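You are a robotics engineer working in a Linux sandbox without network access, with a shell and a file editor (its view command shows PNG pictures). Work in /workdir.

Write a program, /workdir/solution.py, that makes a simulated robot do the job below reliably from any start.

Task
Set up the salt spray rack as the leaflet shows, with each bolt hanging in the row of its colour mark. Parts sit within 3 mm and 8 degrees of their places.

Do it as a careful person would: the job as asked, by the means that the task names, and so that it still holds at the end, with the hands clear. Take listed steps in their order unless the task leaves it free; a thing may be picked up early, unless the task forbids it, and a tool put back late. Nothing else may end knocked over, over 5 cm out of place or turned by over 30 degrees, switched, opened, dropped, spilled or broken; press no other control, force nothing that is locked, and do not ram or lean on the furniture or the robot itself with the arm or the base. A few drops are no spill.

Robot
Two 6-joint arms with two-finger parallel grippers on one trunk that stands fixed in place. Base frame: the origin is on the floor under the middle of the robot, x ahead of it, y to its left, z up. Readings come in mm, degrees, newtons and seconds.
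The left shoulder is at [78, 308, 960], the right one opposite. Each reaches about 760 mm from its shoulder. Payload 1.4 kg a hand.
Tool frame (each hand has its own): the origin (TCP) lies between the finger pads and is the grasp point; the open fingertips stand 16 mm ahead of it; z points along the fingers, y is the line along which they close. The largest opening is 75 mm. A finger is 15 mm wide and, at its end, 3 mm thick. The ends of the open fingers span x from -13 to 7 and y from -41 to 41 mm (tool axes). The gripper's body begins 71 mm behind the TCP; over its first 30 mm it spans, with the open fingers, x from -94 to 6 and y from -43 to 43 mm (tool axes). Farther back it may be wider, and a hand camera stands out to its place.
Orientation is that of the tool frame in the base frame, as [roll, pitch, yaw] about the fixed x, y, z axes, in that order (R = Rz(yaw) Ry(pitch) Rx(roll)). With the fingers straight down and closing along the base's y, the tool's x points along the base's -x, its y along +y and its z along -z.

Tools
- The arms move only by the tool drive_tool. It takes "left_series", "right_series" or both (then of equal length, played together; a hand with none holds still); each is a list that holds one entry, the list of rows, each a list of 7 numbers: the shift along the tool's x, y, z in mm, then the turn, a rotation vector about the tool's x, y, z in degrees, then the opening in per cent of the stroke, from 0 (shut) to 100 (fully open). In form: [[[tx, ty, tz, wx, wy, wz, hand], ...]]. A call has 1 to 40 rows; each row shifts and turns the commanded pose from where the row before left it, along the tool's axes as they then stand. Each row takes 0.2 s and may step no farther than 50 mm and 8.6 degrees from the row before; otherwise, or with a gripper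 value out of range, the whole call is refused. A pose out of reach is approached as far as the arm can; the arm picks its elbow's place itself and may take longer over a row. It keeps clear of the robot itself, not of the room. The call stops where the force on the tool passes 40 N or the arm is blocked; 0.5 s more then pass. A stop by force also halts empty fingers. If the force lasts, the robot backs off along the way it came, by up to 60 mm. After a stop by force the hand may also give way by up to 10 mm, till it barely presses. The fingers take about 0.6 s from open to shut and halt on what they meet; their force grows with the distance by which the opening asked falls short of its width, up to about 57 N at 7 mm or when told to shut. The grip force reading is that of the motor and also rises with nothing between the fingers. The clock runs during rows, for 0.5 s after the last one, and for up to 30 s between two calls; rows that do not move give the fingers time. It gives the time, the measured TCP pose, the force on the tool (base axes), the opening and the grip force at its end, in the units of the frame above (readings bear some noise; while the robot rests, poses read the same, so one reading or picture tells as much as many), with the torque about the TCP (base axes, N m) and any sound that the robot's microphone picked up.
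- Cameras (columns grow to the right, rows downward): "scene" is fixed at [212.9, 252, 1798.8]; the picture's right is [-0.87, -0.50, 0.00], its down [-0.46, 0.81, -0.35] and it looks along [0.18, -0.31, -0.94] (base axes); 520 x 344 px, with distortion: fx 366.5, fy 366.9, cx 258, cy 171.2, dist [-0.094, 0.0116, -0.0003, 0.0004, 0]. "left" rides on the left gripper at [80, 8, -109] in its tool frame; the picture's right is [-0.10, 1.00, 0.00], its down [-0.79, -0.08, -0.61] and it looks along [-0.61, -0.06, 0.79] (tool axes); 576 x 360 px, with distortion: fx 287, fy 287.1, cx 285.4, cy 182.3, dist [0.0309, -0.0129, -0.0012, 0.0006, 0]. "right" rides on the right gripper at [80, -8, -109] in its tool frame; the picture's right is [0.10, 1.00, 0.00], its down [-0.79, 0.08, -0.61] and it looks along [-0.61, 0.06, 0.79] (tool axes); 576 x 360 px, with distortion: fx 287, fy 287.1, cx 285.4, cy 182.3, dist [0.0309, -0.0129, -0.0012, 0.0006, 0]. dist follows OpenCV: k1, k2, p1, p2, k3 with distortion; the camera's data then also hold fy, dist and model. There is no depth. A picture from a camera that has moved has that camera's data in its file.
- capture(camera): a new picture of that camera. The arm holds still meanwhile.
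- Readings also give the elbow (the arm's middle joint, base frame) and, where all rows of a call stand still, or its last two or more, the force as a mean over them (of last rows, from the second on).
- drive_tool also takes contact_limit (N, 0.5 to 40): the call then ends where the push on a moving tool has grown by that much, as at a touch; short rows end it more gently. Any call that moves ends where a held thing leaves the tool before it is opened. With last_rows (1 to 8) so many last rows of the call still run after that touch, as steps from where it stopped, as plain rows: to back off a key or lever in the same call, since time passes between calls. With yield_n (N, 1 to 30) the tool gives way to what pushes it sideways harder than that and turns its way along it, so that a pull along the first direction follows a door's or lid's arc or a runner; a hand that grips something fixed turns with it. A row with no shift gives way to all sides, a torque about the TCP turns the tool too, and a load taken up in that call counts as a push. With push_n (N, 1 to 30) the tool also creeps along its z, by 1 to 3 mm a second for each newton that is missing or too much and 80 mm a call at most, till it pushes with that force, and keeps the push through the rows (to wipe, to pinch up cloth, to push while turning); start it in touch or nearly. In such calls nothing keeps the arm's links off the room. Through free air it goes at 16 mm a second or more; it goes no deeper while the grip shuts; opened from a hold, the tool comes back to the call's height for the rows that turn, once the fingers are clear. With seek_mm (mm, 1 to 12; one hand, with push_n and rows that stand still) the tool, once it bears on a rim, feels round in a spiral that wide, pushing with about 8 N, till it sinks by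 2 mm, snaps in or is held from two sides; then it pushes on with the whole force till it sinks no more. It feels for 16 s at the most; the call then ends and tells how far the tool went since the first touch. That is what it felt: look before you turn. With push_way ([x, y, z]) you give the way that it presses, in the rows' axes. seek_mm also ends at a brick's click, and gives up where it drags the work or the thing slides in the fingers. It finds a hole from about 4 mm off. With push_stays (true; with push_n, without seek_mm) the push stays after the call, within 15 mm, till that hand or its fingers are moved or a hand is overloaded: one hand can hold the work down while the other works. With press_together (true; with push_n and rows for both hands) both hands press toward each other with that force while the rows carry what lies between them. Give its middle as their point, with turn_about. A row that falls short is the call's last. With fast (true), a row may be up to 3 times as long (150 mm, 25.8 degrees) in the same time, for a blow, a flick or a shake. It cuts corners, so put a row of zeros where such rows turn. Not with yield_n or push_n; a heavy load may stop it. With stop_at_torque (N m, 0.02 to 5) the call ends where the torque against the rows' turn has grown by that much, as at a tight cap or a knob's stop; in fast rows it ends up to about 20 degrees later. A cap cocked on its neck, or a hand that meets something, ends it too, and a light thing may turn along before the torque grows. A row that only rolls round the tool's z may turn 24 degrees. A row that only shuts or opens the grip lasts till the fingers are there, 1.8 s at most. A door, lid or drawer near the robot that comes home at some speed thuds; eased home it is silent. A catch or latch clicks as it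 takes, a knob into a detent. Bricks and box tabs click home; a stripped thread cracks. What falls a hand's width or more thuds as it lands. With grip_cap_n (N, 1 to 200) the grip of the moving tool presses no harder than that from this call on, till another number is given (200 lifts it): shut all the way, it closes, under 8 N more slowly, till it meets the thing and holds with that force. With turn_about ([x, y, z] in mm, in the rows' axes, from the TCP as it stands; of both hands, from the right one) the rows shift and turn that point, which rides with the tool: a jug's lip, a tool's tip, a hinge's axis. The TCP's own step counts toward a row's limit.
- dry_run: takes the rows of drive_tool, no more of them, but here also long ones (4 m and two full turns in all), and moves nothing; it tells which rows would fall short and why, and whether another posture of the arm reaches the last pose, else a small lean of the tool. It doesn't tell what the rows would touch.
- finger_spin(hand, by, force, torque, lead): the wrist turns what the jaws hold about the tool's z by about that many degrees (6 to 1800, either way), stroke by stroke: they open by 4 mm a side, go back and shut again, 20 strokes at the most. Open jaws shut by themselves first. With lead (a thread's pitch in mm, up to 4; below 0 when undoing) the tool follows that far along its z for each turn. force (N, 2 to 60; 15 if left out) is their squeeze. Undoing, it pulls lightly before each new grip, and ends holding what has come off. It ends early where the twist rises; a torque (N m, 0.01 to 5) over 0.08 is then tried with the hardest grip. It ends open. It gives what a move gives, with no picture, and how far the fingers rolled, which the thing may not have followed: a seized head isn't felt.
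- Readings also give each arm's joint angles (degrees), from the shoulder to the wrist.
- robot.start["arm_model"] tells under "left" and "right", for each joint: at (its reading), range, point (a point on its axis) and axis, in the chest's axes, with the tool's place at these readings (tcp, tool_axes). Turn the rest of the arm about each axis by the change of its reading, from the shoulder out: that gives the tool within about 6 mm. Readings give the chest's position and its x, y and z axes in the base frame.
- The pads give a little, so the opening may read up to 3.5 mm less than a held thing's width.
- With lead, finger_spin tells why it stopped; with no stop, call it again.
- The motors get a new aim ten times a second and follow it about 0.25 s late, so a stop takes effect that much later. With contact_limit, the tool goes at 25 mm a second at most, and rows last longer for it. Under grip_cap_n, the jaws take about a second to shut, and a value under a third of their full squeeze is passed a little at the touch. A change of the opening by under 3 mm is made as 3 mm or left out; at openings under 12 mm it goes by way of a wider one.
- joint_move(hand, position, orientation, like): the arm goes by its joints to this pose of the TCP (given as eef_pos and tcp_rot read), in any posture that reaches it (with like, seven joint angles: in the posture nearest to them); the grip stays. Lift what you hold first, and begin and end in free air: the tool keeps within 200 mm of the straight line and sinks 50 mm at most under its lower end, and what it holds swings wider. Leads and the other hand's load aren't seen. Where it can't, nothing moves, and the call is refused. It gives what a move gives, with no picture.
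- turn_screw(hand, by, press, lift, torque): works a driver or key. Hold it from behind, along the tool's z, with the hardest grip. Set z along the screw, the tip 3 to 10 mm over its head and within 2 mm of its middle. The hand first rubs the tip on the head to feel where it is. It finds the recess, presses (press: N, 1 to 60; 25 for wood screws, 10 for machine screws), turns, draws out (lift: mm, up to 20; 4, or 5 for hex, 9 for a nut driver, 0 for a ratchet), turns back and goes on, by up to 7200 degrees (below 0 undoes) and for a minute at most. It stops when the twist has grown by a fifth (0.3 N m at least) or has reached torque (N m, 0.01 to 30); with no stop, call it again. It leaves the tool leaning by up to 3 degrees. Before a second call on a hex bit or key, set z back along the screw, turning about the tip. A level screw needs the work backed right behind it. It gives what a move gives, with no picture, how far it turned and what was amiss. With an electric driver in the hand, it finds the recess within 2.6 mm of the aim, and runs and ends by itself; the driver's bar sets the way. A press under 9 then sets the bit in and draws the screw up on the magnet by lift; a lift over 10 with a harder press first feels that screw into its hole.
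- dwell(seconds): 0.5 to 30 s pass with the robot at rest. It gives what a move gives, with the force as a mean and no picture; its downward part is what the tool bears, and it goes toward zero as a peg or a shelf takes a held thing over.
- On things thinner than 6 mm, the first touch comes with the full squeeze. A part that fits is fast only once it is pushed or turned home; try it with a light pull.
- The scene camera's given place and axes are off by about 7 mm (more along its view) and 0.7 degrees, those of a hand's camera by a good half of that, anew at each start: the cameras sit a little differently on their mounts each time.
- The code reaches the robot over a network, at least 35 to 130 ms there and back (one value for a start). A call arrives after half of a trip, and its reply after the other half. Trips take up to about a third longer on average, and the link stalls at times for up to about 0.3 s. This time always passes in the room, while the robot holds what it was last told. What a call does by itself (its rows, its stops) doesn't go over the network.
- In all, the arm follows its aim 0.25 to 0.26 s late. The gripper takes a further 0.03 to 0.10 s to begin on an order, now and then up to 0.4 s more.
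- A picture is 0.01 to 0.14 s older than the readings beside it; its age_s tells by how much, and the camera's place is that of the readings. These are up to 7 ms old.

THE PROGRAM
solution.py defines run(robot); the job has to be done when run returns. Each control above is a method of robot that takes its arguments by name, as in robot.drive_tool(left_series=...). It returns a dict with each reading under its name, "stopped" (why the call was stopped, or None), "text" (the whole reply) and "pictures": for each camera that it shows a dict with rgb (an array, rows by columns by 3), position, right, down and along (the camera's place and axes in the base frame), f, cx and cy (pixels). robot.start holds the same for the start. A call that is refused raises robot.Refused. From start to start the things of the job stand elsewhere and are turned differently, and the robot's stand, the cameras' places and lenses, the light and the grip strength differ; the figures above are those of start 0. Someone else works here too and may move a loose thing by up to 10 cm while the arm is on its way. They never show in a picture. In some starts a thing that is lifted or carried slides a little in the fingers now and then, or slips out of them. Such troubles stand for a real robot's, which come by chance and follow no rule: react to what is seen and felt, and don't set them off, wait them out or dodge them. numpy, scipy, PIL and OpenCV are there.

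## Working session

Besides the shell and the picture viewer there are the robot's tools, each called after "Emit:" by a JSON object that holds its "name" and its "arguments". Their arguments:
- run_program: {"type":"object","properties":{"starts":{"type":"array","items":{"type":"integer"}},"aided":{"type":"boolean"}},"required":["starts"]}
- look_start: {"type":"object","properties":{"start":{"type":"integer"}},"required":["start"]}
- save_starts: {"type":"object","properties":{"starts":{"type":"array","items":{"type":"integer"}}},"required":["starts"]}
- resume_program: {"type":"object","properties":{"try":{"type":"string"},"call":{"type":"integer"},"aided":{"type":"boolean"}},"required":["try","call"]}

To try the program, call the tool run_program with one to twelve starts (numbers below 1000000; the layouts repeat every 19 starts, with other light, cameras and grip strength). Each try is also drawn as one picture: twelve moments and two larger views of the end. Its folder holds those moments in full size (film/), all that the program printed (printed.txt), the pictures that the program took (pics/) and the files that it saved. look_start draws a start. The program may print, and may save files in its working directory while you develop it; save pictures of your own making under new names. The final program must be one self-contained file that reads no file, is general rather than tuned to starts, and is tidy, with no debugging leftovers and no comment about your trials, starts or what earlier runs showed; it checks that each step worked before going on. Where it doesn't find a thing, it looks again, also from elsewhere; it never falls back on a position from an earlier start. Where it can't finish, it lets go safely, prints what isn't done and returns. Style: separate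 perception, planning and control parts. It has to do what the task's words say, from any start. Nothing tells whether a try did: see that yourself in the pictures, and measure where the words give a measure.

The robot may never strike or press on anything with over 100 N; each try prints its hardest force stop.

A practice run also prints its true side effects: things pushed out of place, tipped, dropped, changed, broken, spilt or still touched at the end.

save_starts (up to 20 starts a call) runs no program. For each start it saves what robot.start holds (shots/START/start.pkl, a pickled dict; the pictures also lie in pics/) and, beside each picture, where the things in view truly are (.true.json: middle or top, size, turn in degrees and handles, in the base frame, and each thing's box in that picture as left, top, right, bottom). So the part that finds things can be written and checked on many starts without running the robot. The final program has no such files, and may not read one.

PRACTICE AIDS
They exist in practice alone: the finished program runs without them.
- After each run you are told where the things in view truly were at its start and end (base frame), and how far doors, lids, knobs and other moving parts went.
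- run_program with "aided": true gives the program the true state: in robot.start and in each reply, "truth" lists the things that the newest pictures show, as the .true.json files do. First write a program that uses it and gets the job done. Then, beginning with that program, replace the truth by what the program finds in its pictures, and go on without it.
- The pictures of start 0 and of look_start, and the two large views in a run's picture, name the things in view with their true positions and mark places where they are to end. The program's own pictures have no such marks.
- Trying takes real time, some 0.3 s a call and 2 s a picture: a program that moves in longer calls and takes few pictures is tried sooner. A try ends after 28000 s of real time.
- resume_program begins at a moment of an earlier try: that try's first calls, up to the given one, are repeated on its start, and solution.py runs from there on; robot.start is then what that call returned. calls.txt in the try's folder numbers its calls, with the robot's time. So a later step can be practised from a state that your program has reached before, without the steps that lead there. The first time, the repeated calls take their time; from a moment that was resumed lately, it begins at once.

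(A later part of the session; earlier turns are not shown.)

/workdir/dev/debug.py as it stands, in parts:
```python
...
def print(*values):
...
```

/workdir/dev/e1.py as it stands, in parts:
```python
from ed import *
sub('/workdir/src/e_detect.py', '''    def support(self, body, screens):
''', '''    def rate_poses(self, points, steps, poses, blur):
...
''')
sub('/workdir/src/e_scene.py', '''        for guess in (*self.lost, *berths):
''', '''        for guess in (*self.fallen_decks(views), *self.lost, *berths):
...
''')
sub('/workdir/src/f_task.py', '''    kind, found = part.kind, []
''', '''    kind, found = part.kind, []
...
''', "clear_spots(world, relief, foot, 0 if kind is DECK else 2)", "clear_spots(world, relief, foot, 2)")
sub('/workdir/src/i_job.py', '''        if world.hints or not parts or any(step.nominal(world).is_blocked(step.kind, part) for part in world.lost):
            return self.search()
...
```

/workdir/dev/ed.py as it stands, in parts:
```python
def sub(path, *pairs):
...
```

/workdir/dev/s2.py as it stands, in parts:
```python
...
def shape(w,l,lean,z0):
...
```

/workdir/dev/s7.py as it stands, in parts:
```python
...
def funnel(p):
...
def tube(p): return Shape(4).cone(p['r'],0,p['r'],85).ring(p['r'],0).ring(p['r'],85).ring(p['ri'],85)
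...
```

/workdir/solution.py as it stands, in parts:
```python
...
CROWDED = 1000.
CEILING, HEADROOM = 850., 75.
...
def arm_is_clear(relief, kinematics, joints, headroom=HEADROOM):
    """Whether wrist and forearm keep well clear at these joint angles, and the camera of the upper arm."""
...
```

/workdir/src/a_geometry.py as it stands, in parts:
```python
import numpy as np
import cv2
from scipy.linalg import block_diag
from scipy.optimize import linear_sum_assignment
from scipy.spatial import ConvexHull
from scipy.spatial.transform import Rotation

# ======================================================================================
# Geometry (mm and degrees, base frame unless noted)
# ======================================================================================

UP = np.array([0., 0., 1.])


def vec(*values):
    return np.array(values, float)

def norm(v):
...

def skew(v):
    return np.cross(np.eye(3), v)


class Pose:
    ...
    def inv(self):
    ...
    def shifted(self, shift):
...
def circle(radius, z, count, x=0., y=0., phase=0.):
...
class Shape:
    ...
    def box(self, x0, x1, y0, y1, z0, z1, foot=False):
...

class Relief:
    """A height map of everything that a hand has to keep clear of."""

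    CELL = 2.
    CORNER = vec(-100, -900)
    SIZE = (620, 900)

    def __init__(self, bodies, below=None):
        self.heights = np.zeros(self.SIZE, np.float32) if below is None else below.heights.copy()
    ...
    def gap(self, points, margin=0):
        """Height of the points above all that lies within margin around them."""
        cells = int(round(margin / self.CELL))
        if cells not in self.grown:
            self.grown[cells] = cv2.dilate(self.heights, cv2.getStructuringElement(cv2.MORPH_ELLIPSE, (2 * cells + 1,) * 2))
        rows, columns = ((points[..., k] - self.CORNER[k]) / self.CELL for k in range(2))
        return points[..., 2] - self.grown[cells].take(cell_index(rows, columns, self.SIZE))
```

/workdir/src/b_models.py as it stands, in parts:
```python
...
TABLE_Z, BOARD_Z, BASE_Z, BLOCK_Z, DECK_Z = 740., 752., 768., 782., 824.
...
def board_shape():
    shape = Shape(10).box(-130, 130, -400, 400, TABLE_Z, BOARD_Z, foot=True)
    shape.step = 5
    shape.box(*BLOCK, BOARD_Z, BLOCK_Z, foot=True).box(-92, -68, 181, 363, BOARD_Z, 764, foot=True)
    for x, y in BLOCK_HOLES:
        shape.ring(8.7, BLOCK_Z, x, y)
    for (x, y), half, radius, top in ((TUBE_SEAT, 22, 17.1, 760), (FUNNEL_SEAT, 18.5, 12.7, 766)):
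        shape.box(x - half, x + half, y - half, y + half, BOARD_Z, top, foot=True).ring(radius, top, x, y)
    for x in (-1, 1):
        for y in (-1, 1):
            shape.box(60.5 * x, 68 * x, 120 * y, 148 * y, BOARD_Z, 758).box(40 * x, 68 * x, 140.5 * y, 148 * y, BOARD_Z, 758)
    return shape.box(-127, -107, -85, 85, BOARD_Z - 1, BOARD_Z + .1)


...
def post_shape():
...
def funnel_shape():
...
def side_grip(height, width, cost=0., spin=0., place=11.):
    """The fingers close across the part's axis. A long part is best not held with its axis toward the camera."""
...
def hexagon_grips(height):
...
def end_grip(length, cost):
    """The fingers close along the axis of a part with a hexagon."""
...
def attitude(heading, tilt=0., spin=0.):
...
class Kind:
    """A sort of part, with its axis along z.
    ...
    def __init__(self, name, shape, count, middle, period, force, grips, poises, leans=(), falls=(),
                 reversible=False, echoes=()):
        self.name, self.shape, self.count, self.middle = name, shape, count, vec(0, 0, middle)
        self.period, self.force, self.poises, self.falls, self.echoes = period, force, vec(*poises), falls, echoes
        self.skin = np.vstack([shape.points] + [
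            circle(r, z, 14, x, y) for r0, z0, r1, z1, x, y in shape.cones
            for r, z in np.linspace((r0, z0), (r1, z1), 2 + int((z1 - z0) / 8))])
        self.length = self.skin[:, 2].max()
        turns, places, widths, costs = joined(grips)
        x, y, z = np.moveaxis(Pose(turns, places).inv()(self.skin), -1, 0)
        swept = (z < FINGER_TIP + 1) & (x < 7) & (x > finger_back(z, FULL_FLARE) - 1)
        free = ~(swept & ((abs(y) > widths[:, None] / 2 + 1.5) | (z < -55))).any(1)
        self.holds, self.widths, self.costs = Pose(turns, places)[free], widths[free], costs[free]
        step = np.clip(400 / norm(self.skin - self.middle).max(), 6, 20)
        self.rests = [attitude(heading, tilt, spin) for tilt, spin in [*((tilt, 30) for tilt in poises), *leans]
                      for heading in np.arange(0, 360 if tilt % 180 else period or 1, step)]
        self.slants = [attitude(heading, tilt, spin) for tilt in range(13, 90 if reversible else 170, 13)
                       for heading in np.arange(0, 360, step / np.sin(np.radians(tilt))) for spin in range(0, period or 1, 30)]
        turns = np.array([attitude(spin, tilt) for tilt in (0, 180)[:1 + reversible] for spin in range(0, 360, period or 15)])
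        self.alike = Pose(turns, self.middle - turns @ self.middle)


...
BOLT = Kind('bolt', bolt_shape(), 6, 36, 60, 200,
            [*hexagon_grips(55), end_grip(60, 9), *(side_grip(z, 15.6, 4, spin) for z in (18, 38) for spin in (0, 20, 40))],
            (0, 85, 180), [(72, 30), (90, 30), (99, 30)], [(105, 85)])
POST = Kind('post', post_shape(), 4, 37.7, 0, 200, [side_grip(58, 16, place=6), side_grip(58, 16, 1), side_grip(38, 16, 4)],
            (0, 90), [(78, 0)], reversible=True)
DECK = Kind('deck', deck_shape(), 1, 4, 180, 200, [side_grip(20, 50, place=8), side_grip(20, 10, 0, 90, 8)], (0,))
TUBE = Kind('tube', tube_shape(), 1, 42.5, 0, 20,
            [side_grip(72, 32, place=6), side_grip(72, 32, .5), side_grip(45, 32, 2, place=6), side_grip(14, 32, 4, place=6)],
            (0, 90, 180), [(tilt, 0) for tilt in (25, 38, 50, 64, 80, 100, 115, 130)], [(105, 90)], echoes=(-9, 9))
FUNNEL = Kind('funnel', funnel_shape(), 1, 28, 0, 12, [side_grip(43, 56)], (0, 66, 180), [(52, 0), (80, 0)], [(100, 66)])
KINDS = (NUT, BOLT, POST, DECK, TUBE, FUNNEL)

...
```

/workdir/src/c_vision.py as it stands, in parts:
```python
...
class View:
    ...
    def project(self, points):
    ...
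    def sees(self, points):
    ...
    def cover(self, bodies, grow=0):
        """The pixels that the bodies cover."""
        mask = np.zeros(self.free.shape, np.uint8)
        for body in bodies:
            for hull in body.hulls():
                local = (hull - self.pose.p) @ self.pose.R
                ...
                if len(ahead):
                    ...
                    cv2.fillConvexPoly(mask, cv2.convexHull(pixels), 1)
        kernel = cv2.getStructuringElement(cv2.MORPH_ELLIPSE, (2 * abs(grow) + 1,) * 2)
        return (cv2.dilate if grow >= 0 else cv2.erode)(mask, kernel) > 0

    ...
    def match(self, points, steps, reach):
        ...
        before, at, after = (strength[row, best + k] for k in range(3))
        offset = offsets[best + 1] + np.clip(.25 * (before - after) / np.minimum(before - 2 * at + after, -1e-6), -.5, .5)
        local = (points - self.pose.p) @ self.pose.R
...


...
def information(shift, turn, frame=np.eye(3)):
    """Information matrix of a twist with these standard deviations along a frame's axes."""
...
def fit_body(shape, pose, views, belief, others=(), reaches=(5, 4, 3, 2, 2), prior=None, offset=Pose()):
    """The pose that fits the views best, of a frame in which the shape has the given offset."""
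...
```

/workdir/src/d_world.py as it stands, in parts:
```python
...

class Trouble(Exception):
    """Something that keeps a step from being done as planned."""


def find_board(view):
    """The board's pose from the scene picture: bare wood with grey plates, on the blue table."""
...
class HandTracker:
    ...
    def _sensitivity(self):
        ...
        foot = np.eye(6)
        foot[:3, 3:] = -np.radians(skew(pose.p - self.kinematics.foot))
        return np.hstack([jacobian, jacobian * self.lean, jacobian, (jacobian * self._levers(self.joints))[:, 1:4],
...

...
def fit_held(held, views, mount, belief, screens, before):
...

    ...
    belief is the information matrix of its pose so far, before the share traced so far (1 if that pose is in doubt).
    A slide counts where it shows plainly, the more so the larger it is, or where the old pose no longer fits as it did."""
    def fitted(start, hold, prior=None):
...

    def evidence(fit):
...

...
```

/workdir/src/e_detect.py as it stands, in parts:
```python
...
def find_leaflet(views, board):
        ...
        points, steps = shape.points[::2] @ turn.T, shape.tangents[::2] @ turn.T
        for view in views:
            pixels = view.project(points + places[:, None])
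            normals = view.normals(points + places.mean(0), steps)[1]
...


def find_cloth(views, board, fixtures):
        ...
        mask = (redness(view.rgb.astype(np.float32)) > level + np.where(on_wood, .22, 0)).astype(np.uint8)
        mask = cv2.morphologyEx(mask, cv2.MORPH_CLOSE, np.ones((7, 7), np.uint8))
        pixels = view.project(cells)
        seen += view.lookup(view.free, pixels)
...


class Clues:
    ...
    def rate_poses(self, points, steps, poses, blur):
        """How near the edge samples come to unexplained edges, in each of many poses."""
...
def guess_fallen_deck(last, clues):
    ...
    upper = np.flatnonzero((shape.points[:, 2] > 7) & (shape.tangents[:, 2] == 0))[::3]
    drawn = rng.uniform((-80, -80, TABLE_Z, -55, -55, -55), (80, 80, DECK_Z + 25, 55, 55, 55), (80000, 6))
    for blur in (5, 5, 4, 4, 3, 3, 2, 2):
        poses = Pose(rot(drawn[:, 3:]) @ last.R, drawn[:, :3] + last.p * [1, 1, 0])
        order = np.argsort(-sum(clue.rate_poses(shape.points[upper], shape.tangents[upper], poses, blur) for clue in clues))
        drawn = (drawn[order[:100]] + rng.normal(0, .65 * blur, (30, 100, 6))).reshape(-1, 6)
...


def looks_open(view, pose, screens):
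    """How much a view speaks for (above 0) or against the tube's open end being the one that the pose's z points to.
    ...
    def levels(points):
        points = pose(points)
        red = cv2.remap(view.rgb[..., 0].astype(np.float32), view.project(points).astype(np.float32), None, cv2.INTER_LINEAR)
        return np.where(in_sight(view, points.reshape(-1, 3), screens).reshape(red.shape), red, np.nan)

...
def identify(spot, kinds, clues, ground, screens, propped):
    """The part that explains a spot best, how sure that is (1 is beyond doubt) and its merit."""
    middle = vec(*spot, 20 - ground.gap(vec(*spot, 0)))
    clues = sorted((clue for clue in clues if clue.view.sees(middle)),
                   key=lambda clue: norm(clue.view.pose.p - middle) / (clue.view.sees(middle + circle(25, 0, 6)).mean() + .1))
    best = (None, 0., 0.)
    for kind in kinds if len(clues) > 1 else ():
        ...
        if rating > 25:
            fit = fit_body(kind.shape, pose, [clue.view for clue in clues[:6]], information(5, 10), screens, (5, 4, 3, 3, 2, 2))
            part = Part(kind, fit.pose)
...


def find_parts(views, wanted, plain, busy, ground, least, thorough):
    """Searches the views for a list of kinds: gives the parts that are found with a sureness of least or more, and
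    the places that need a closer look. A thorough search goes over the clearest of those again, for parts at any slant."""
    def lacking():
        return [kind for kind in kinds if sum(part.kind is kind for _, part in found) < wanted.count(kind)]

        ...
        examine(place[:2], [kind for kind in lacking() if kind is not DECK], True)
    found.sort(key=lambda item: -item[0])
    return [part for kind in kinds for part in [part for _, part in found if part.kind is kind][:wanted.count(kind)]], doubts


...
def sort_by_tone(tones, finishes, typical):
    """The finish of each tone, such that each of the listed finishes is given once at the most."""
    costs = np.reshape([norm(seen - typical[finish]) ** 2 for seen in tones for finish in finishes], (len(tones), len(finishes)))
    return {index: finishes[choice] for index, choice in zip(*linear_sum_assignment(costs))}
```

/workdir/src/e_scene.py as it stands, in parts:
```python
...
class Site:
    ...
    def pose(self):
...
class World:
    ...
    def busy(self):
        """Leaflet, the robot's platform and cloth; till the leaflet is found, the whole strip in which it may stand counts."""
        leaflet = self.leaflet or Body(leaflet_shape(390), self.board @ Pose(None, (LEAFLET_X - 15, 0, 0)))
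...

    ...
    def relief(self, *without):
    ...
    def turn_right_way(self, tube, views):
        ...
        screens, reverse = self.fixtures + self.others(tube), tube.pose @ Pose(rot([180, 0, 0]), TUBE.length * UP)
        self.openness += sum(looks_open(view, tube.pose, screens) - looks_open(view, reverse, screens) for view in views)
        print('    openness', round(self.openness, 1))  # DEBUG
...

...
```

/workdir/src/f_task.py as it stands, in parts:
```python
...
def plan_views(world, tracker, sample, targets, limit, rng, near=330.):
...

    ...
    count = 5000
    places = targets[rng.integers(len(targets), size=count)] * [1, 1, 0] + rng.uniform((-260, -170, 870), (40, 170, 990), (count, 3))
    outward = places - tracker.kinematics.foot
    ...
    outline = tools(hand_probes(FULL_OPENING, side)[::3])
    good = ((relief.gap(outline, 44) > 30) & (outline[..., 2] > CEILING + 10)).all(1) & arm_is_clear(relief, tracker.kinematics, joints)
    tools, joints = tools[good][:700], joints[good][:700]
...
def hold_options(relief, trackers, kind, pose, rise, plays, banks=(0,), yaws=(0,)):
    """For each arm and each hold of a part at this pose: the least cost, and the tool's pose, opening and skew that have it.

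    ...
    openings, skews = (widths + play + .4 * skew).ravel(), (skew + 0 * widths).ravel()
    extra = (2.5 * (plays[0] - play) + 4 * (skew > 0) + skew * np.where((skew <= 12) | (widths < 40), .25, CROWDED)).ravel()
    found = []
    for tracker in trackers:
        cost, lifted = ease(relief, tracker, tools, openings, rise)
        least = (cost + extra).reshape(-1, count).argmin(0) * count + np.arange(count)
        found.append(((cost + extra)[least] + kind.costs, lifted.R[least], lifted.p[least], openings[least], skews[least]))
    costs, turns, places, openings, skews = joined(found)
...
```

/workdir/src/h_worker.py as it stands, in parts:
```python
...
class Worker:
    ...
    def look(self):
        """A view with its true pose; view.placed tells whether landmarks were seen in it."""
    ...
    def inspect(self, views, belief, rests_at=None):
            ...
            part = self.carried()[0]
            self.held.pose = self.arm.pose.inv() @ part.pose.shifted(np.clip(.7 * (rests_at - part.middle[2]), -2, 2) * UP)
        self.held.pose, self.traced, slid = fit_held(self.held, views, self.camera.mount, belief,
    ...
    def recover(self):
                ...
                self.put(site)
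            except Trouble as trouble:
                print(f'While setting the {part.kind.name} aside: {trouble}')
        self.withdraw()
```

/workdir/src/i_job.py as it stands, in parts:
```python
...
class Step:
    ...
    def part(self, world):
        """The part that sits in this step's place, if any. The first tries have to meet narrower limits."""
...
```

```bash
cd /workdir/dev; python - <<'E'
from ed import *
S='/workdir/src/'
sub(S+'a_geometry.py','import numpy as np\nimport cv2\n','''"""Sets up the salt spray rack: nuts, posts, deck, bolts (each in the row of its colour mark), tube and funnel.

Perception fits the known shapes of the things to the edges in the pictures, and so also finds where the hands truly are.
Planning chooses views, grips, places for a new grip and clear routes. Control carries one part at a time and checks
it in the hand and in its place. The job goes through the leaflet's steps till all of them are seen to be done.
"""
import cv2
import numpy as np
'''.replace('in the pictures, and so also finds where the hands truly are.','in the pictures, which also tells where the hands are.'),
'''            self.grown[cells] = cv2.dilate(self.heights, cv2.getStructuringElement(cv2.MORPH_ELLIPSE, (2 * cells + 1,) * 2))''',
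'''            self.grown[cells] = cv2.dilate(self.heights, disc(cells))''',
'''class Relief:''','''def disc(radius):
    return cv2.getStructuringElement(cv2.MORPH_ELLIPSE, (2 * radius + 1,) * 2)


class Relief:''')
sub(S+'c_vision.py','''        kernel = cv2.getStructuringElement(cv2.MORPH_ELLIPSE, (2 * abs(grow) + 1,) * 2)
        return (cv2.dilate if grow >= 0 else cv2.erode)(mask, kernel) > 0''','''        return (cv2.dilate if grow >= 0 else cv2.erode)(mask, disc(abs(grow))) > 0''',
'''        offset = offsets[best + 1] + np.clip(.25 * (before - after) / np.minimum(before - 2 * at + after, -1e-6), -.5, .5)''',
'''        bend = np.minimum(before - 2 * at + after, -1e-6)
        offset = offsets[best + 1] + np.clip(.25 * (before - after) / bend, -.5, .5)''')
sub(S+'b_models.py','''            shape.box(60.5 * x, 68 * x, 120 * y, 148 * y, BOARD_Z, 758).box(40 * x, 68 * x, 140.5 * y, 148 * y, BOARD_Z, 758)''',
'''            shape.box(60.5 * x, 68 * x, 120 * y, 148 * y, BOARD_Z, 758)
            shape.box(40 * x, 68 * x, 140.5 * y, 148 * y, BOARD_Z, 758)''',
'''                       for heading in np.arange(0, 360, step / np.sin(np.radians(tilt))) for spin in range(0, period or 1, 30)]''',
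'''                       for heading in np.arange(0, 360, step / np.sin(np.radians(tilt)))
                       for spin in range(0, period or 1, 30)]''',
'''        turns = np.array([attitude(spin, tilt) for tilt in (0, 180)[:1 + reversible] for spin in range(0, 360, period or 15)])''',
'''        turns = np.array([attitude(spin, tilt) for tilt in (0, 180)[:1 + reversible]
                          for spin in range(0, 360, period or 15)])''',
'''            [*hexagon_grips(55), end_grip(60, 9), *(side_grip(z, 15.6, 4, spin) for z in (18, 38) for spin in (0, 20, 40))],''',
'''            [*hexagon_grips(55), end_grip(60, 9),
             *(side_grip(z, 15.6, 4, spin) for z in (18, 38) for spin in (0, 20, 40))],''',
'''POST = Kind('post', post_shape(), 4, 37.7, 0, 200, [side_grip(58, 16, place=6), side_grip(58, 16, 1), side_grip(38, 16, 4)],''',
'''POST = Kind('post', post_shape(), 4, 37.7, 0, 200,
            [side_grip(58, 16, place=6), side_grip(58, 16, 1), side_grip(38, 16, 4)],''',
'''            [side_grip(72, 32, place=6), side_grip(72, 32, .5), side_grip(45, 32, 2, place=6), side_grip(14, 32, 4, place=6)],''',
'''            [side_grip(72, 32, place=6), side_grip(72, 32, .5),
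             side_grip(45, 32, 2, place=6), side_grip(14, 32, 4, place=6)],''',
'''FUNNEL = Kind('funnel', funnel_shape(), 1, 28, 0, 12, [side_grip(43, 56)], (0, 66, 180), [(52, 0), (80, 0)], [(100, 66)])''',
'''FUNNEL = Kind('funnel', funnel_shape(), 1, 28, 0, 12, [side_grip(43, 56)],
              (0, 66, 180), [(52, 0), (80, 0)], [(100, 66)])''')
sub(S+'d_world.py','''    A slide counts where it shows plainly, the more so the larger it is, or where the old pose no longer fits as it did."""''',
'''    A slide counts where it shows plainly, the more so the larger it is, or where the old pose fits worse than it did.
    """''',
'''class Trouble(Exception):
    """Something that keeps a step from being done as planned."""


''','')
sub(S+'a_geometry.py','''from scipy.spatial.transform import Rotation

''','''from scipy.spatial.transform import Rotation


class Trouble(Exception):
    """Something that keeps a step from being done as planned."""


SETBACKS = (Trouble, ValueError)  # the latter comes from a fit or a plan that breaks down numerically


''')
sub(S+'e_detect.py','''        order = np.argsort(-sum(clue.rate_poses(shape.points[upper], shape.tangents[upper], poses, blur) for clue in clues))''',
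'''        order = np.argsort(-sum(clue.rate_poses(points, steps, poses, blur) for clue in clues))''',
'''    drawn = rng.uniform((-80''','''    points, steps = shape.points[upper], shape.tangents[upper]
    drawn = rng.uniform((-80''',
'''        red = cv2.remap(view.rgb[..., 0].astype(np.float32), view.project(points).astype(np.float32), None, cv2.INTER_LINEAR)''',
'''        pixels = view.project(points).astype(np.float32)
        red = cv2.remap(view.rgb[..., 0].astype(np.float32), pixels, None, cv2.INTER_LINEAR)''',
'''    middle = vec(*spot, 20 - ground.gap(vec(*spot, 0)))
    clues = sorted((clue for clue in clues if clue.view.sees(middle)),
                   key=lambda clue: norm(clue.view.pose.p - middle) / (clue.view.sees(middle + circle(25, 0, 6)).mean() + .1))
''','''    def remoteness(clue):
        return norm(clue.view.pose.p - middle) / (clue.view.sees(middle + circle(25, 0, 6)).mean() + .1)

    middle = vec(*spot, 20 - ground.gap(vec(*spot, 0)))
    clues = sorted((clue for clue in clues if clue.view.sees(middle)), key=remoteness)
    views = [clue.view for clue in clues[:6]]
''',
'''fit_body(kind.shape, pose, [clue.view for clue in clues[:6]], information(5, 10), screens''','''fit_body(kind.shape, pose, views, information(5, 10), screens''',
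'''    """Searches the views for a list of kinds: gives the parts that are found with a sureness of least or more, and
    the places that need a closer look. A thorough search goes over the clearest of those again, for parts at any slant."""''',
'''    """Searches the views for a list of kinds: gives the parts that are found with a sureness of least or more,
    and the places that need a closer look.

    A thorough search goes over the clearest of those again, for parts at any slant."""''',
'''    found.sort(key=lambda item: -item[0])
    return [part for kind in kinds for part in [part for _, part in found if part.kind is kind][:wanted.count(kind)]], doubts''',
'''    found.sort(key=lambda item: -item[0])
    best = [[part for _, part in found if part.kind is kind][:wanted.count(kind)] for kind in kinds]
    return sum(best, []), doubts''',
'''    costs = np.reshape([norm(seen - typical[finish]) ** 2 for seen in tones for finish in finishes], (len(tones), len(finishes)))
    return {index: finishes[choice] for index, choice in zip(*linear_sum_assignment(costs))}''',
'''    costs = [norm(seen - typical[finish]) ** 2 for seen in tones for finish in finishes]
    pairs = zip(*linear_sum_assignment(np.reshape(costs, (len(tones), len(finishes)))))
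    return {index: finishes[choice] for index, choice in pairs}''',
'''cv2.MORPH_CLOSE,
                                       cv2.getStructuringElement(cv2.MORPH_ELLIPSE, (19, 19)))''','''cv2.MORPH_CLOSE,
                                       disc(9))''')
sub(S+'e_scene.py','''        """Leaflet, the robot's platform and cloth; till the leaflet is found, the whole strip in which it may stand counts."""''',
'''        """Leaflet, the robot's platform and cloth; till the leaflet is found, all the strip in which it may stand."""''',
'''        self.openness += sum(looks_open(view, tube.pose, screens) - looks_open(view, reverse, screens) for view in views)''',
'''        for view in views:
            self.openness += looks_open(view, tube.pose, screens) - looks_open(view, reverse, screens)''')
sub(S+'f_task.py','''    places = targets[rng.integers(len(targets), size=count)] * [1, 1, 0] + rng.uniform((-260, -170, 870), (40, 170, 990), (count, 3))''',
'''    places = (targets[rng.integers(len(targets), size=count)] * [1, 1, 0]
              + rng.uniform((-260, -170, 870), (40, 170, 990), (count, 3)))''',
'''    good = ((relief.gap(outline, 44) > 30) & (outline[..., 2] > CEILING + 10)).all(1) & arm_is_clear(relief, tracker.kinematics, joints)''',
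'''    good = (((relief.gap(outline, 44) > 30) & (outline[..., 2] > CEILING + 10)).all(1)
            & arm_is_clear(relief, tracker.kinematics, joints))''',
'''    """For each arm and each hold of a part at this pose: the least cost, and the tool's pose, opening and skew that have it.''',
'''    """For each arm and each hold of a part at this pose: the least cost, with its tool pose, opening and skew.''',
'''    extra = (2.5 * (plays[0] - play) + 4 * (skew > 0) + skew * np.where((skew <= 12) | (widths < 40), .25, CROWDED)).ravel()''',
'''    extra = (2.5 * (plays[0] - play) + 4 * (skew > 0)
             + skew * np.where((skew <= 12) | (widths < 40), .25, CROWDED)).ravel()''',
'''        least = (cost + extra).reshape(-1, count).argmin(0) * count + np.arange(count)
        found.append(((cost + extra)[least] + kind.costs, lifted.R[least], lifted.p[least], openings[least], skews[least]))''',
'''        cost = cost + extra
        least = cost.reshape(-1, count).argmin(0) * count + np.arange(count)
        found.append((cost[least] + kind.costs, lifted.R[least], lifted.p[least], openings[least], skews[least]))''')
sub(S+'h_worker.py','''            self.held.pose = self.arm.pose.inv() @ part.pose.shifted(np.clip(.7 * (rests_at - part.middle[2]), -2, 2) * UP)''',
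'''            rise = np.clip(.7 * (rests_at - part.middle[2]), -2, 2)
            self.held.pose = self.arm.pose.inv() @ part.pose.shifted(rise * UP)''',
'''            except Trouble as trouble:
                print(f'While setting''','''            except SETBACKS as trouble:
                print(f'While setting''')
s=open(S+'i_job.py').read().replace('except Trouble as trouble','except SETBACKS as trouble'); open(S+'i_job.py','w').write(s)
sub(S+'a_geometry.py','def skew(v):','def cross_matrix(v):')
sub(S+'d_world.py','np.radians(skew(','np.radians(cross_matrix(')
E
cd ..; bash dev/final.sh; awk 'length>120 {print NR": "length": "$0}' solution.py; cat > dev/unused.py <<'E'
import ast,re,collections
src=open('/workdir/solution.py').read(); t=ast.parse(src)
loads=collections.Counter()
for n in ast.walk(t):
    if isinstance(n,ast.Name) and isinstance(n.ctx,ast.Load): loads[n.id]+=1
    if isinstance(n,ast.Attribute) and isinstance(n.ctx,ast.Load): loads[n.attr]+=1
for n in ast.walk(t):
    if isinstance(n,(ast.FunctionDef,ast.ClassDef)) and not loads[n.name] and not n.name.startswith('__'): print('unused def',n.name)
    if isinstance(n,ast.Attribute) and isinstance(n.ctx,ast.Store) and not loads[n.attr]: print('unused attr',n.attr)
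    if isinstance(n,ast.Name) and isinstance(n.ctx,ast.Store) and not loads[n.id] and n.id!='_': print('unused name',n.id)
    if isinstance(n,(ast.Import,ast.ImportFrom)):
        for a in n.names:
            if not loads[a.asname or a.name]: print('unused import',a.name)
    if isinstance(n,ast.FunctionDef):
        used={m.id for m in ast.walk(n) if isinstance(m,ast.Name) and isinstance(m.ctx,ast.Load)}
        for a in n.args.args:
            if a.arg not in used and a.arg!='self': print('unused arg',n.name,a.arg)
        for m in ast.walk(n):
            if isinstance(m,ast.Name) and isinstance(m.ctx,ast.Store) and m.id not in used and m.id!='_': print('unused local',n.name,m.id)
import builtins
defined={n.name for n in ast.walk(t) if isinstance(n,(ast.FunctionDef,ast.ClassDef))}|{n.id for n in ast.walk(t) if isinstance(n,ast.Name) and isinstance(n.ctx,ast.Store)}|{n.arg for n in ast.walk(t) if isinstance(n,ast.arg)}|{a.asname or a.name for n in ast.walk(t) if isinstance(n,(ast.Import,ast.ImportFrom)) for a in n.names}|set(dir(builtins))|{n.name for n in ast.walk(t) if isinstance(n,ast.ExceptHandler)}
for n in ast.walk(t):
    if isinstance(n,ast.Name) and n.id not in defined: print('undefined',n.id,n.lineno)
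E
python dev/unused.py; grep -n "print(" solution.py; grep -nE "truth|DEBUG|open\(|pickle" solution.py; sed -n 1,30p solution.py; python -c "import solution"
```

```text
2394 solution.py
2190:                print(f'While setting the {part.kind.name} aside: {trouble}')
2346:        print(f'Trouble with {step.name}: {trouble}')
2375:            print('Giving up:', trouble)
2380:                print(f'The {worker.arm.name} hand is not parked: {trouble}')
2382:            print('Not done:', step.name)
2383:        print('The rack is set up.' if self.steps and not self.undone() else 'The rack is not finished.')
2392:        print('The rack is not begun: its board does not show.')
1180:def looks_open(view, pose, screens):
1393:            self.openness += looks_open(view, tube.pose, screens) - looks_open(view, reverse, screens)
"""Sets up the salt spray rack: nuts, posts, deck, bolts (each in the row of its colour mark), tube and funnel.

Perception fits the known shapes of the things to the edges in the pictures, which also tells where the hands are.
Planning chooses views, grips, places for a new grip and clear routes. Control carries one part at a time and checks
it in the hand and in its place. The job goes through the leaflet's steps till all of them are seen to be done.
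"""
import cv2
import numpy as np
from scipy.linalg import block_diag
from scipy.optimize import linear_sum_assignment
from scipy.spatial import ConvexHull
from scipy.spatial.transform import Rotation


class Trouble(Exception):
    """Something that keeps a step from being done as planned."""


SETBACKS = (Trouble, ValueError)  # the latter comes from a fit or a plan that breaks down numerically


# ======================================================================================
# Geometry (mm and degrees, base frame unless noted)
# ======================================================================================

UP = np.array([0., 0., 1.])


def vec(*values):
    return np.array(values, float)
```

```bash
cd /workdir; grep -nE "\.reply|\.fit\b|\.truth" solution.py; cp solution.py old/final_030.py; cp -r src old/src_030
```

```text
(no output)
```

Emit:
{"name": "run_program", "arguments": {"starts": [200,201,202,203,204,205]}}

```text
start 200: the program ran to its end; ended at 736 s after 418 calls; force stops 0; side effects: none; picture: runs/030_start200/film.png
truly, at the start (base frame, mm): plated sample nut middle [313.0, -402.0, 752.0], turned 92.0 degrees; plated sample nut middle [312.0, -144.0, 747.0], turned 66.0 degrees; rack post middle [380.0, 315.0, 792.0], turned -90.0 degrees; rack post middle [380.0, 263.0, 792.0], turned -90.0 degrees; rack post middle [380.0, 211.0, 792.0], turned -90.0 degrees; rack post middle [380.0, 159.0, 792.0], turned -90.0 degrees; rack deck middle [510.0, 240.0, 775.0], turned -90.0 degrees; zinc sample bolt middle [322.0, -327.0, 770.0], turned 102.0 degrees; zinc sample bolt middle [307.0, -282.0, 770.0], turned 22.0 degrees; yellow sample bolt middle [437.0, -213.0, 782.0], turned 57.0 degrees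; yellow sample bolt middle [338.0, -457.0, 770.0], turned 84.0 degrees; black sample bolt middle [413.0, -472.0, 770.0], turned 154.0 degrees; black sample bolt middle [610.0, -189.0, 770.0], turned 77.0 degrees; fog collector tube middle [368.0, -188.0, 794.0], turned -19.0 degrees; fog collector funnel middle [604.0, -297.0, 764.0], turned -172.0 degrees; salt spray rack base middle [460.0, -35.0, 770.0], turned -90.0 degrees
truly, at the end (base frame, mm): plated sample nut middle [425.0, -152.0, 775.0], turned -90.0 degrees; plated sample nut middle [425.0, -109.0, 775.0], turned -31.0 degrees; rack post middle [416.0, -62.0, 796.0], turned -136.0 degrees; rack post middle [416.0, 88.0, 796.0], turned -106.0 degrees; rack post middle [505.0, 88.0, 796.0], turned -106.0 degrees; rack post middle [504.0, -62.0, 796.0], turned -104.0 degrees; rack deck middle [460.0, 13.0, 839.0], turned -90.0 degrees; zinc sample bolt middle [425.0, 58.0, 812.0], turned -149.0 degrees; zinc sample bolt middle [494.0, 59.0, 812.0], turned 30.0 degrees; yellow sample bolt middle [494.0, 13.0, 812.0], turned 32.0 degrees; yellow sample bolt middle [426.0, 13.0, 812.0], turned 90.0 degrees; black sample bolt middle [494.0, -32.0, 812.0], turned -90.0 degrees; black sample bolt middle [425.0, -32.0, 812.0], turned 150.0 degrees; fog collector tube middle [488.0, -132.0, 799.0], turned -19.0 degrees; fog collector funnel middle [487.0, -132.0, 854.0], turned -158.0 degrees; orange cloth middle [579.0, -532.0, 761.0], its own corners [[646.0, -505.0, 757.0], [626.0, -617.0, 762.0], [633.0, -561.0, 792.0], [542.0, -446.0, 741.0]], 22% lying open
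The rack is set up.

start 201: the program ran to its end; ended at 632 s after 373 calls; force stops 0; side effects: none; picture: runs/030_start201/film.png
truly, at the start (base frame, mm): plated sample nut middle [435.0, -345.0, 759.0], turned 171.0 degrees; plated sample nut middle [637.0, -446.0, 747.0], turned 28.0 degrees; rack post middle [380.0, 265.0, 792.0], turned -90.0 degrees; rack post middle [380.0, 213.0, 792.0], turned -90.0 degrees; rack post middle [380.0, 161.0, 792.0], turned -90.0 degrees; rack post middle [380.0, 109.0, 792.0], turned -90.0 degrees; rack deck middle [510.0, 190.0, 775.0], turned -90.0 degrees; zinc sample bolt middle [324.0, -511.0, 770.0], turned -49.0 degrees; zinc sample bolt middle [370.0, -196.0, 782.0], turned 144.0 degrees; yellow sample bolt middle [627.0, -226.0, 750.0], turned 56.0 degrees; yellow sample bolt middle [297.0, -195.0, 770.0], turned -123.0 degrees; black sample bolt middle [447.0, -440.0, 782.0], turned -10.0 degrees; black sample bolt middle [634.0, -306.0, 750.0], turned -60.0 degrees; fog collector tube middle [294.0, -265.0, 782.0], turned -160.0 degrees; fog collector funnel middle [331.0, -410.0, 776.0], turned 171.0 degrees; salt spray rack work board middle [460.0, -85.0, 761.0], turned -90.0 degrees
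truly, at the end (base frame, mm): plated sample nut middle [425.0, -158.0, 775.0], turned -90.0 degrees; plated sample nut middle [425.0, -204.0, 775.0], turned 30.0 degrees; rack post middle [416.0, 37.0, 796.0], turned -120.0 degrees; rack post middle [504.0, 37.0, 796.0], turned -106.0 degrees; rack post middle [416.0, -113.0, 796.0], turned -120.0 degrees; rack post middle [504.0, -113.0, 796.0], turned -120.0 degrees; rack deck middle [460.0, -38.0, 839.0], turned -90.0 degrees; zinc sample bolt middle [426.0, 6.0, 812.0], turned 31.0 degrees; zinc sample bolt middle [494.0, 7.0, 812.0], turned 146.0 degrees; yellow sample bolt middle [426.0, -39.0, 812.0], turned 148.0 degrees; yellow sample bolt middle [495.0, -38.0, 812.0], turned 150.0 degrees; black sample bolt middle [494.0, -84.0, 812.0], turned 89.0 degrees; black sample bolt middle [427.0, -83.0, 812.0], turned -30.0 degrees; fog collector tube middle [488.0, -183.0, 799.0], turned -161.0 degrees; fog collector funnel middle [487.0, -183.0, 854.0], turned -158.0 degrees; orange cloth middle [579.0, -582.0, 761.0], its own corners [[646.0, -555.0, 757.0], [626.0, -667.0, 762.0], [633.0, -611.0, 792.0], [542.0, -496.0, 741.0]], 22% lying open
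The rack is set up.

start 202: the program ran to its end; ended at 570 s after 341 calls; force stops 0; side effects: none; picture: runs/030_start202/film.png
truly, at the start (base frame, mm): plated sample nut middle [606.0, -191.0, 759.0], turned -9.0 degrees; plated sample nut middle [450.0, -485.0, 747.0], turned 82.0 degrees; rack post middle [430.0, 315.0, 792.0], turned -90.0 degrees; rack post middle [430.0, 263.0, 792.0], turned -90.0 degrees; rack post middle [430.0, 211.0, 792.0], turned -90.0 degrees; rack post middle [430.0, 159.0, 792.0], turned -90.0 degrees; rack deck middle [560.0, 240.0, 775.0], turned -90.0 degrees; zinc sample bolt middle [661.0, -197.0, 770.0], turned 12.0 degrees; zinc sample bolt middle [564.0, -401.0, 782.0], turned 95.0 degrees; yellow sample bolt middle [342.0, -315.0, 770.0], turned 0.0 degrees; yellow sample bolt middle [697.0, -424.0, 750.0], turned 94.0 degrees; black sample bolt middle [360.0, -447.0, 770.0], turned -165.0 degrees; black sample bolt middle [456.0, -257.0, 782.0], turned -177.0 degrees; fog collector tube middle [388.0, -287.0, 794.0], turned -118.0 degrees; fog collector funnel middle [345.0, -195.0, 764.0], turned -67.0 degrees; salt spray rack base middle [510.0, -35.0, 770.0], turned -90.0 degrees
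truly, at the end (base frame, mm): plated sample nut middle [476.0, -154.0, 775.0], turned 30.0 degrees; plated sample nut middle [475.0, -109.0, 775.0], turned 150.0 degrees; rack post middle [555.0, 87.0, 796.0], turned -121.0 degrees; rack post middle [467.0, 87.0, 796.0], turned -120.0 degrees; rack post middle [467.0, -63.0, 796.0], turned -121.0 degrees; rack post middle [555.0, -63.0, 796.0], turned -106.0 degrees; rack deck middle [511.0, 12.0, 839.0], turned -90.0 degrees; zinc sample bolt middle [478.0, 57.0, 812.0], turned 91.0 degrees; zinc sample bolt middle [546.0, 57.0, 812.0], turned 149.0 degrees; yellow sample bolt middle [545.0, 12.0, 812.0], turned -33.0 degrees; yellow sample bolt middle [477.0, 13.0, 812.0], turned 148.0 degrees; black sample bolt middle [546.0, -33.0, 812.0], turned -90.0 degrees; black sample bolt middle [478.0, -33.0, 812.0], turned -150.0 degrees; fog collector tube middle [538.0, -133.0, 799.0], turned -101.0 degrees; fog collector funnel middle [539.0, -133.0, 854.0], turned -80.0 degrees
The rack is set up.

start 203: the program ran to its end; ended at 548 s after 338 calls; force stops 0; side effects: none; picture: runs/030_start203/film.png
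truly, at the start (base frame, mm): plated sample nut middle [369.0, -170.0, 759.0], turned 29.0 degrees; plated sample nut middle [600.0, -308.0, 754.0], turned -138.0 degrees; rack post middle [380.0, 315.0, 792.0], turned -90.0 degrees; rack post middle [380.0, 263.0, 792.0], turned -90.0 degrees; rack post middle [380.0, 211.0, 792.0], turned -90.0 degrees; rack post middle [380.0, 159.0, 792.0], turned -90.0 degrees; rack deck middle [510.0, 240.0, 775.0], turned -90.0 degrees; zinc sample bolt middle [384.0, -252.0, 782.0], turned -39.0 degrees; zinc sample bolt middle [343.0, -314.0, 782.0], turned 106.0 degrees; yellow sample bolt middle [385.0, -456.0, 770.0], turned -116.0 degrees; yellow sample bolt middle [570.0, -204.0, 782.0], turned 159.0 degrees; black sample bolt middle [601.0, -136.0, 770.0], turned -142.0 degrees; black sample bolt middle [292.0, -321.0, 770.0], turned 177.0 degrees; fog collector tube middle [313.0, -443.0, 782.0], turned -28.0 degrees; fog collector funnel middle [385.0, -395.0, 778.0], turned -90.0 degrees; salt spray rack base middle [460.0, -35.0, 770.0], turned -90.0 degrees
truly, at the end (base frame, mm): plated sample nut middle [425.0, -109.0, 775.0], turned 91.0 degrees; plated sample nut middle [424.0, -153.0, 775.0], turned -148.0 degrees; rack post middle [416.0, 87.0, 796.0], turned -120.0 degrees; rack post middle [417.0, -63.0, 796.0], turned -135.0 degrees; rack post middle [504.0, 87.0, 796.0], turned -105.0 degrees; rack post middle [505.0, -63.0, 796.0], turned -120.0 degrees; rack deck middle [461.0, 12.0, 839.0], turned -90.0 degrees; zinc sample bolt middle [495.0, 57.0, 812.0], turned 32.0 degrees; zinc sample bolt middle [426.0, 57.0, 812.0], turned 151.0 degrees; yellow sample bolt middle [427.0, 12.0, 812.0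], turned -30.0 degrees; yellow sample bolt middle [495.0, 12.0, 812.0], turned 150.0 degrees; black sample bolt middle [494.0, -33.0, 812.0], turned -149.0 degrees; black sample bolt middle [427.0, -33.0, 812.0], turned -90.0 degrees; fog collector tube middle [488.0, -133.0, 799.0], turned 16.0 degrees; fog collector funnel middle [489.0, -134.0, 854.0], turned -63.0 degrees; orange cloth middle [579.0, -532.0, 761.0], its own corners [[646.0, -505.0, 757.0], [626.0, -617.0, 762.0], [633.0, -561.0, 792.0], [542.0, -446.0, 741.0]], 22% lying open
Trouble with a nut: the nut is not where it was
The rack is set up.

start 204: the program ran to its end; ended at 829 s after 462 calls; force stops 0; side effects: none; picture: runs/030_start204/film.png
truly, at the start (base frame, mm): plated sample nut middle [466.0, -228.0, 759.0], turned -84.0 degrees; plated sample nut middle [366.0, -379.0, 747.0], turned -42.0 degrees; rack post middle [430.0, 315.0, 792.0], turned -90.0 degrees; rack post middle [430.0, 263.0, 792.0], turned -90.0 degrees; rack post middle [430.0, 211.0, 792.0], turned -90.0 degrees; rack post middle [430.0, 159.0, 792.0], turned -90.0 degrees; rack deck middle [560.0, 240.0, 775.0], turned -90.0 degrees; zinc sample bolt middle [362.0, -264.0, 751.0], turned -24.0 degrees; zinc sample bolt middle [489.0, -304.0, 782.0], turned 143.0 degrees; yellow sample bolt middle [662.0, -164.0, 770.0], turned -85.0 degrees; yellow sample bolt middle [568.0, -390.0, 782.0], turned -95.0 degrees; black sample bolt middle [478.0, -508.0, 750.0], turned 14.0 degrees; black sample bolt middle [356.0, -349.0, 751.0], turned -38.0 degrees; fog collector tube middle [683.0, -226.0, 779.0], turned 75.0 degrees; fog collector funnel middle [667.0, -381.0, 764.0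], turned -91.0 degrees; orange cloth middle [629.0, -532.0, 761.0], its own corners [[696.0, -505.0, 757.0], [676.0, -617.0, 762.0], [683.0, -561.0, 792.0], [592.0, -446.0, 741.0]], 22% lying open
truly, at the end (base frame, mm): plated sample nut middle [475.0, -109.0, 775.0], turned -30.0 degrees; plated sample nut middle [475.0, -153.0, 775.0], turned -30.0 degrees; rack post middle [467.0, -63.0, 796.0], turned -135.0 degrees; rack post middle [467.0, 87.0, 796.0], turned -120.0 degrees; rack post middle [555.0, 87.0, 796.0], turned -105.0 degrees; rack post middle [555.0, -63.0, 796.0], turned -105.0 degrees; rack deck middle [511.0, 13.0, 839.0], turned -90.0 degrees; zinc sample bolt middle [476.0, 57.0, 812.0], turned 90.0 degrees; zinc sample bolt middle [544.0, 58.0, 812.0], turned 149.0 degrees; yellow sample bolt middle [477.0, 12.0, 812.0], turned -29.0 degrees; yellow sample bolt middle [544.0, 13.0, 812.0], turned -89.0 degrees; black sample bolt middle [477.0, -33.0, 812.0], turned 91.0 degrees; black sample bolt middle [546.0, -33.0, 812.0], turned 84.0 degrees; fog collector tube middle [538.0, -133.0, 799.0], turned 105.0 degrees; fog collector funnel middle [538.0, -133.0, 854.0], turned -92.0 degrees
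Trouble with the deck: a move was stopped: stopped in row 5 (left hand): the held thing left the tool; the commanded pose is now the measured one
Trouble with a zinc bolt: the bolt has moved
Trouble with a black bolt: the bolt has moved
Trouble with a black bolt: there is no way to grip a black bolt
The rack is set up.

start 205: the program ran to its end; ended at 632 s after 378 calls; force stops 0; side effects: none; picture: runs/030_start205/film.png
truly, at the start (base frame, mm): plated sample nut middle [424.0, -411.0, 759.0], turned 91.0 degrees; rack post middle [280.0, 315.0, 792.0], turned -90.0 degrees; rack post middle [280.0, 263.0, 792.0], turned -90.0 degrees; rack post middle [280.0, 211.0, 792.0], turned -90.0 degrees; rack post middle [280.0, 159.0, 792.0], turned -90.0 degrees; rack deck middle [410.0, 240.0, 775.0], turned -90.0 degrees; zinc sample bolt middle [267.0, -175.0, 782.0], turned -90.0 degrees; zinc sample bolt middle [528.0, -169.0, 770.0], turned -129.0 degrees; yellow sample bolt middle [404.0, -212.0, 782.0], turned 89.0 degrees; yellow sample bolt middle [211.0, -439.0, 770.0], turned -86.0 degrees; black sample bolt middle [529.0, -326.0, 750.0], turned 32.0 degrees; black sample bolt middle [194.0, -211.0, 750.0], turned -122.0 degrees; fog collector tube middle [194.0, -140.0, 782.0], turned -9.0 degrees; fog collector funnel middle [216.0, -316.0, 764.0], turned 176.0 degrees; salt spray rack base middle [360.0, -35.0, 770.0], turned -90.0 degrees; salt spray rack work board middle [360.0, -35.0, 761.0], turned -90.0 degrees
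truly, at the end (base frame, mm): plated sample nut middle [325.0, -109.0, 775.0], turned -90.0 degrees; plated sample nut middle [324.0, -154.0, 775.0], turned 150.0 degrees; rack post middle [316.0, 87.0, 796.0], turned -135.0 degrees; rack post middle [316.0, -63.0, 796.0], turned -135.0 degrees; rack post middle [404.0, 87.0, 796.0], turned -90.0 degrees; rack post middle [404.0, -63.0, 796.0], turned -104.0 degrees; rack deck middle [360.0, 12.0, 839.0], turned -90.0 degrees; zinc sample bolt middle [327.0, 57.0, 812.0], turned -89.0 degrees; zinc sample bolt middle [395.0, 57.0, 812.0], turned -90.0 degrees; yellow sample bolt middle [394.0, 12.0, 812.0], turned 90.0 degrees; yellow sample bolt middle [327.0, 12.0, 812.0], turned -89.0 degrees; black sample bolt middle [395.0, -33.0, 812.0], turned 90.0 degrees; black sample bolt middle [327.0, -34.0, 812.0], turned -151.0 degrees; fog collector tube middle [388.0, -134.0, 799.0], turned 22.0 degrees; fog collector funnel middle [388.0, -133.0, 854.0], turned -107.0 degrees; orange cloth middle [479.0, -532.0, 761.0], its own corners [[546.0, -505.0, 757.0], [526.0, -617.0, 762.0], [533.0, -561.0, 792.0], [442.0, -446.0, 741.0]], 22% lying open
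The rack is set up.
```

View /workdir/runs/030_start204/film.png

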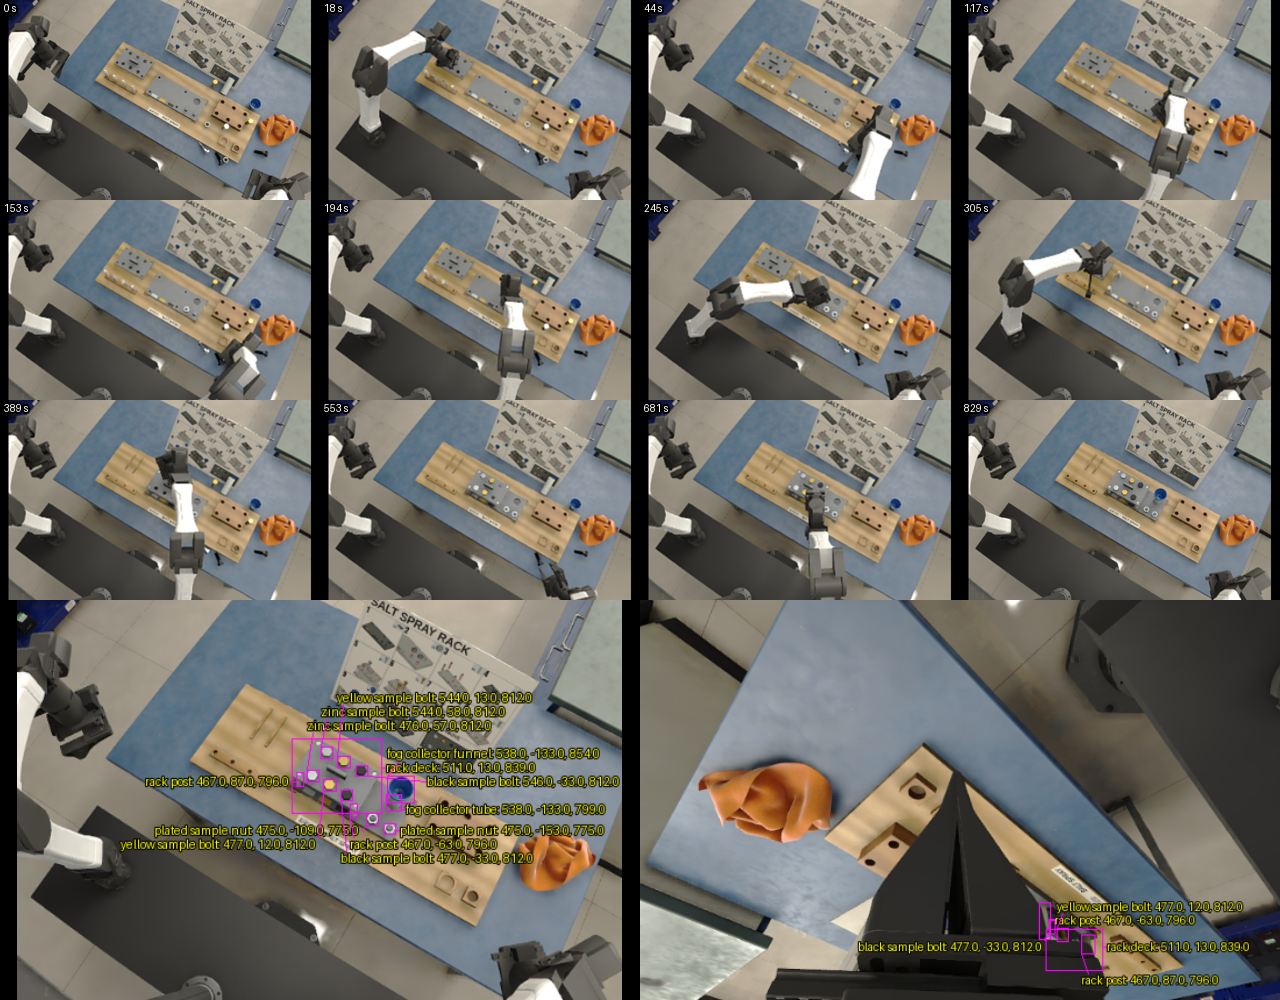

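```bash
ls /workdir/runs/030_start204 /workdir/runs/030_start204/film; df -h /workdir | tail -1
```

```text
/workdir/runs/030_start204:
calls.txt
film
film.png
pics
printed.txt
solution.py

/workdir/runs/030_start204/film:
00_0s.png
01_18s.png
02_44s.png
03_117s.png
04_153s.png
05_194s.png
06_245s.png
07_305s.png
08_389s.png
09_553s.png
10_681s.png
11_829s.png
/dev/vda        252G  9.9G   72G  13% /
```

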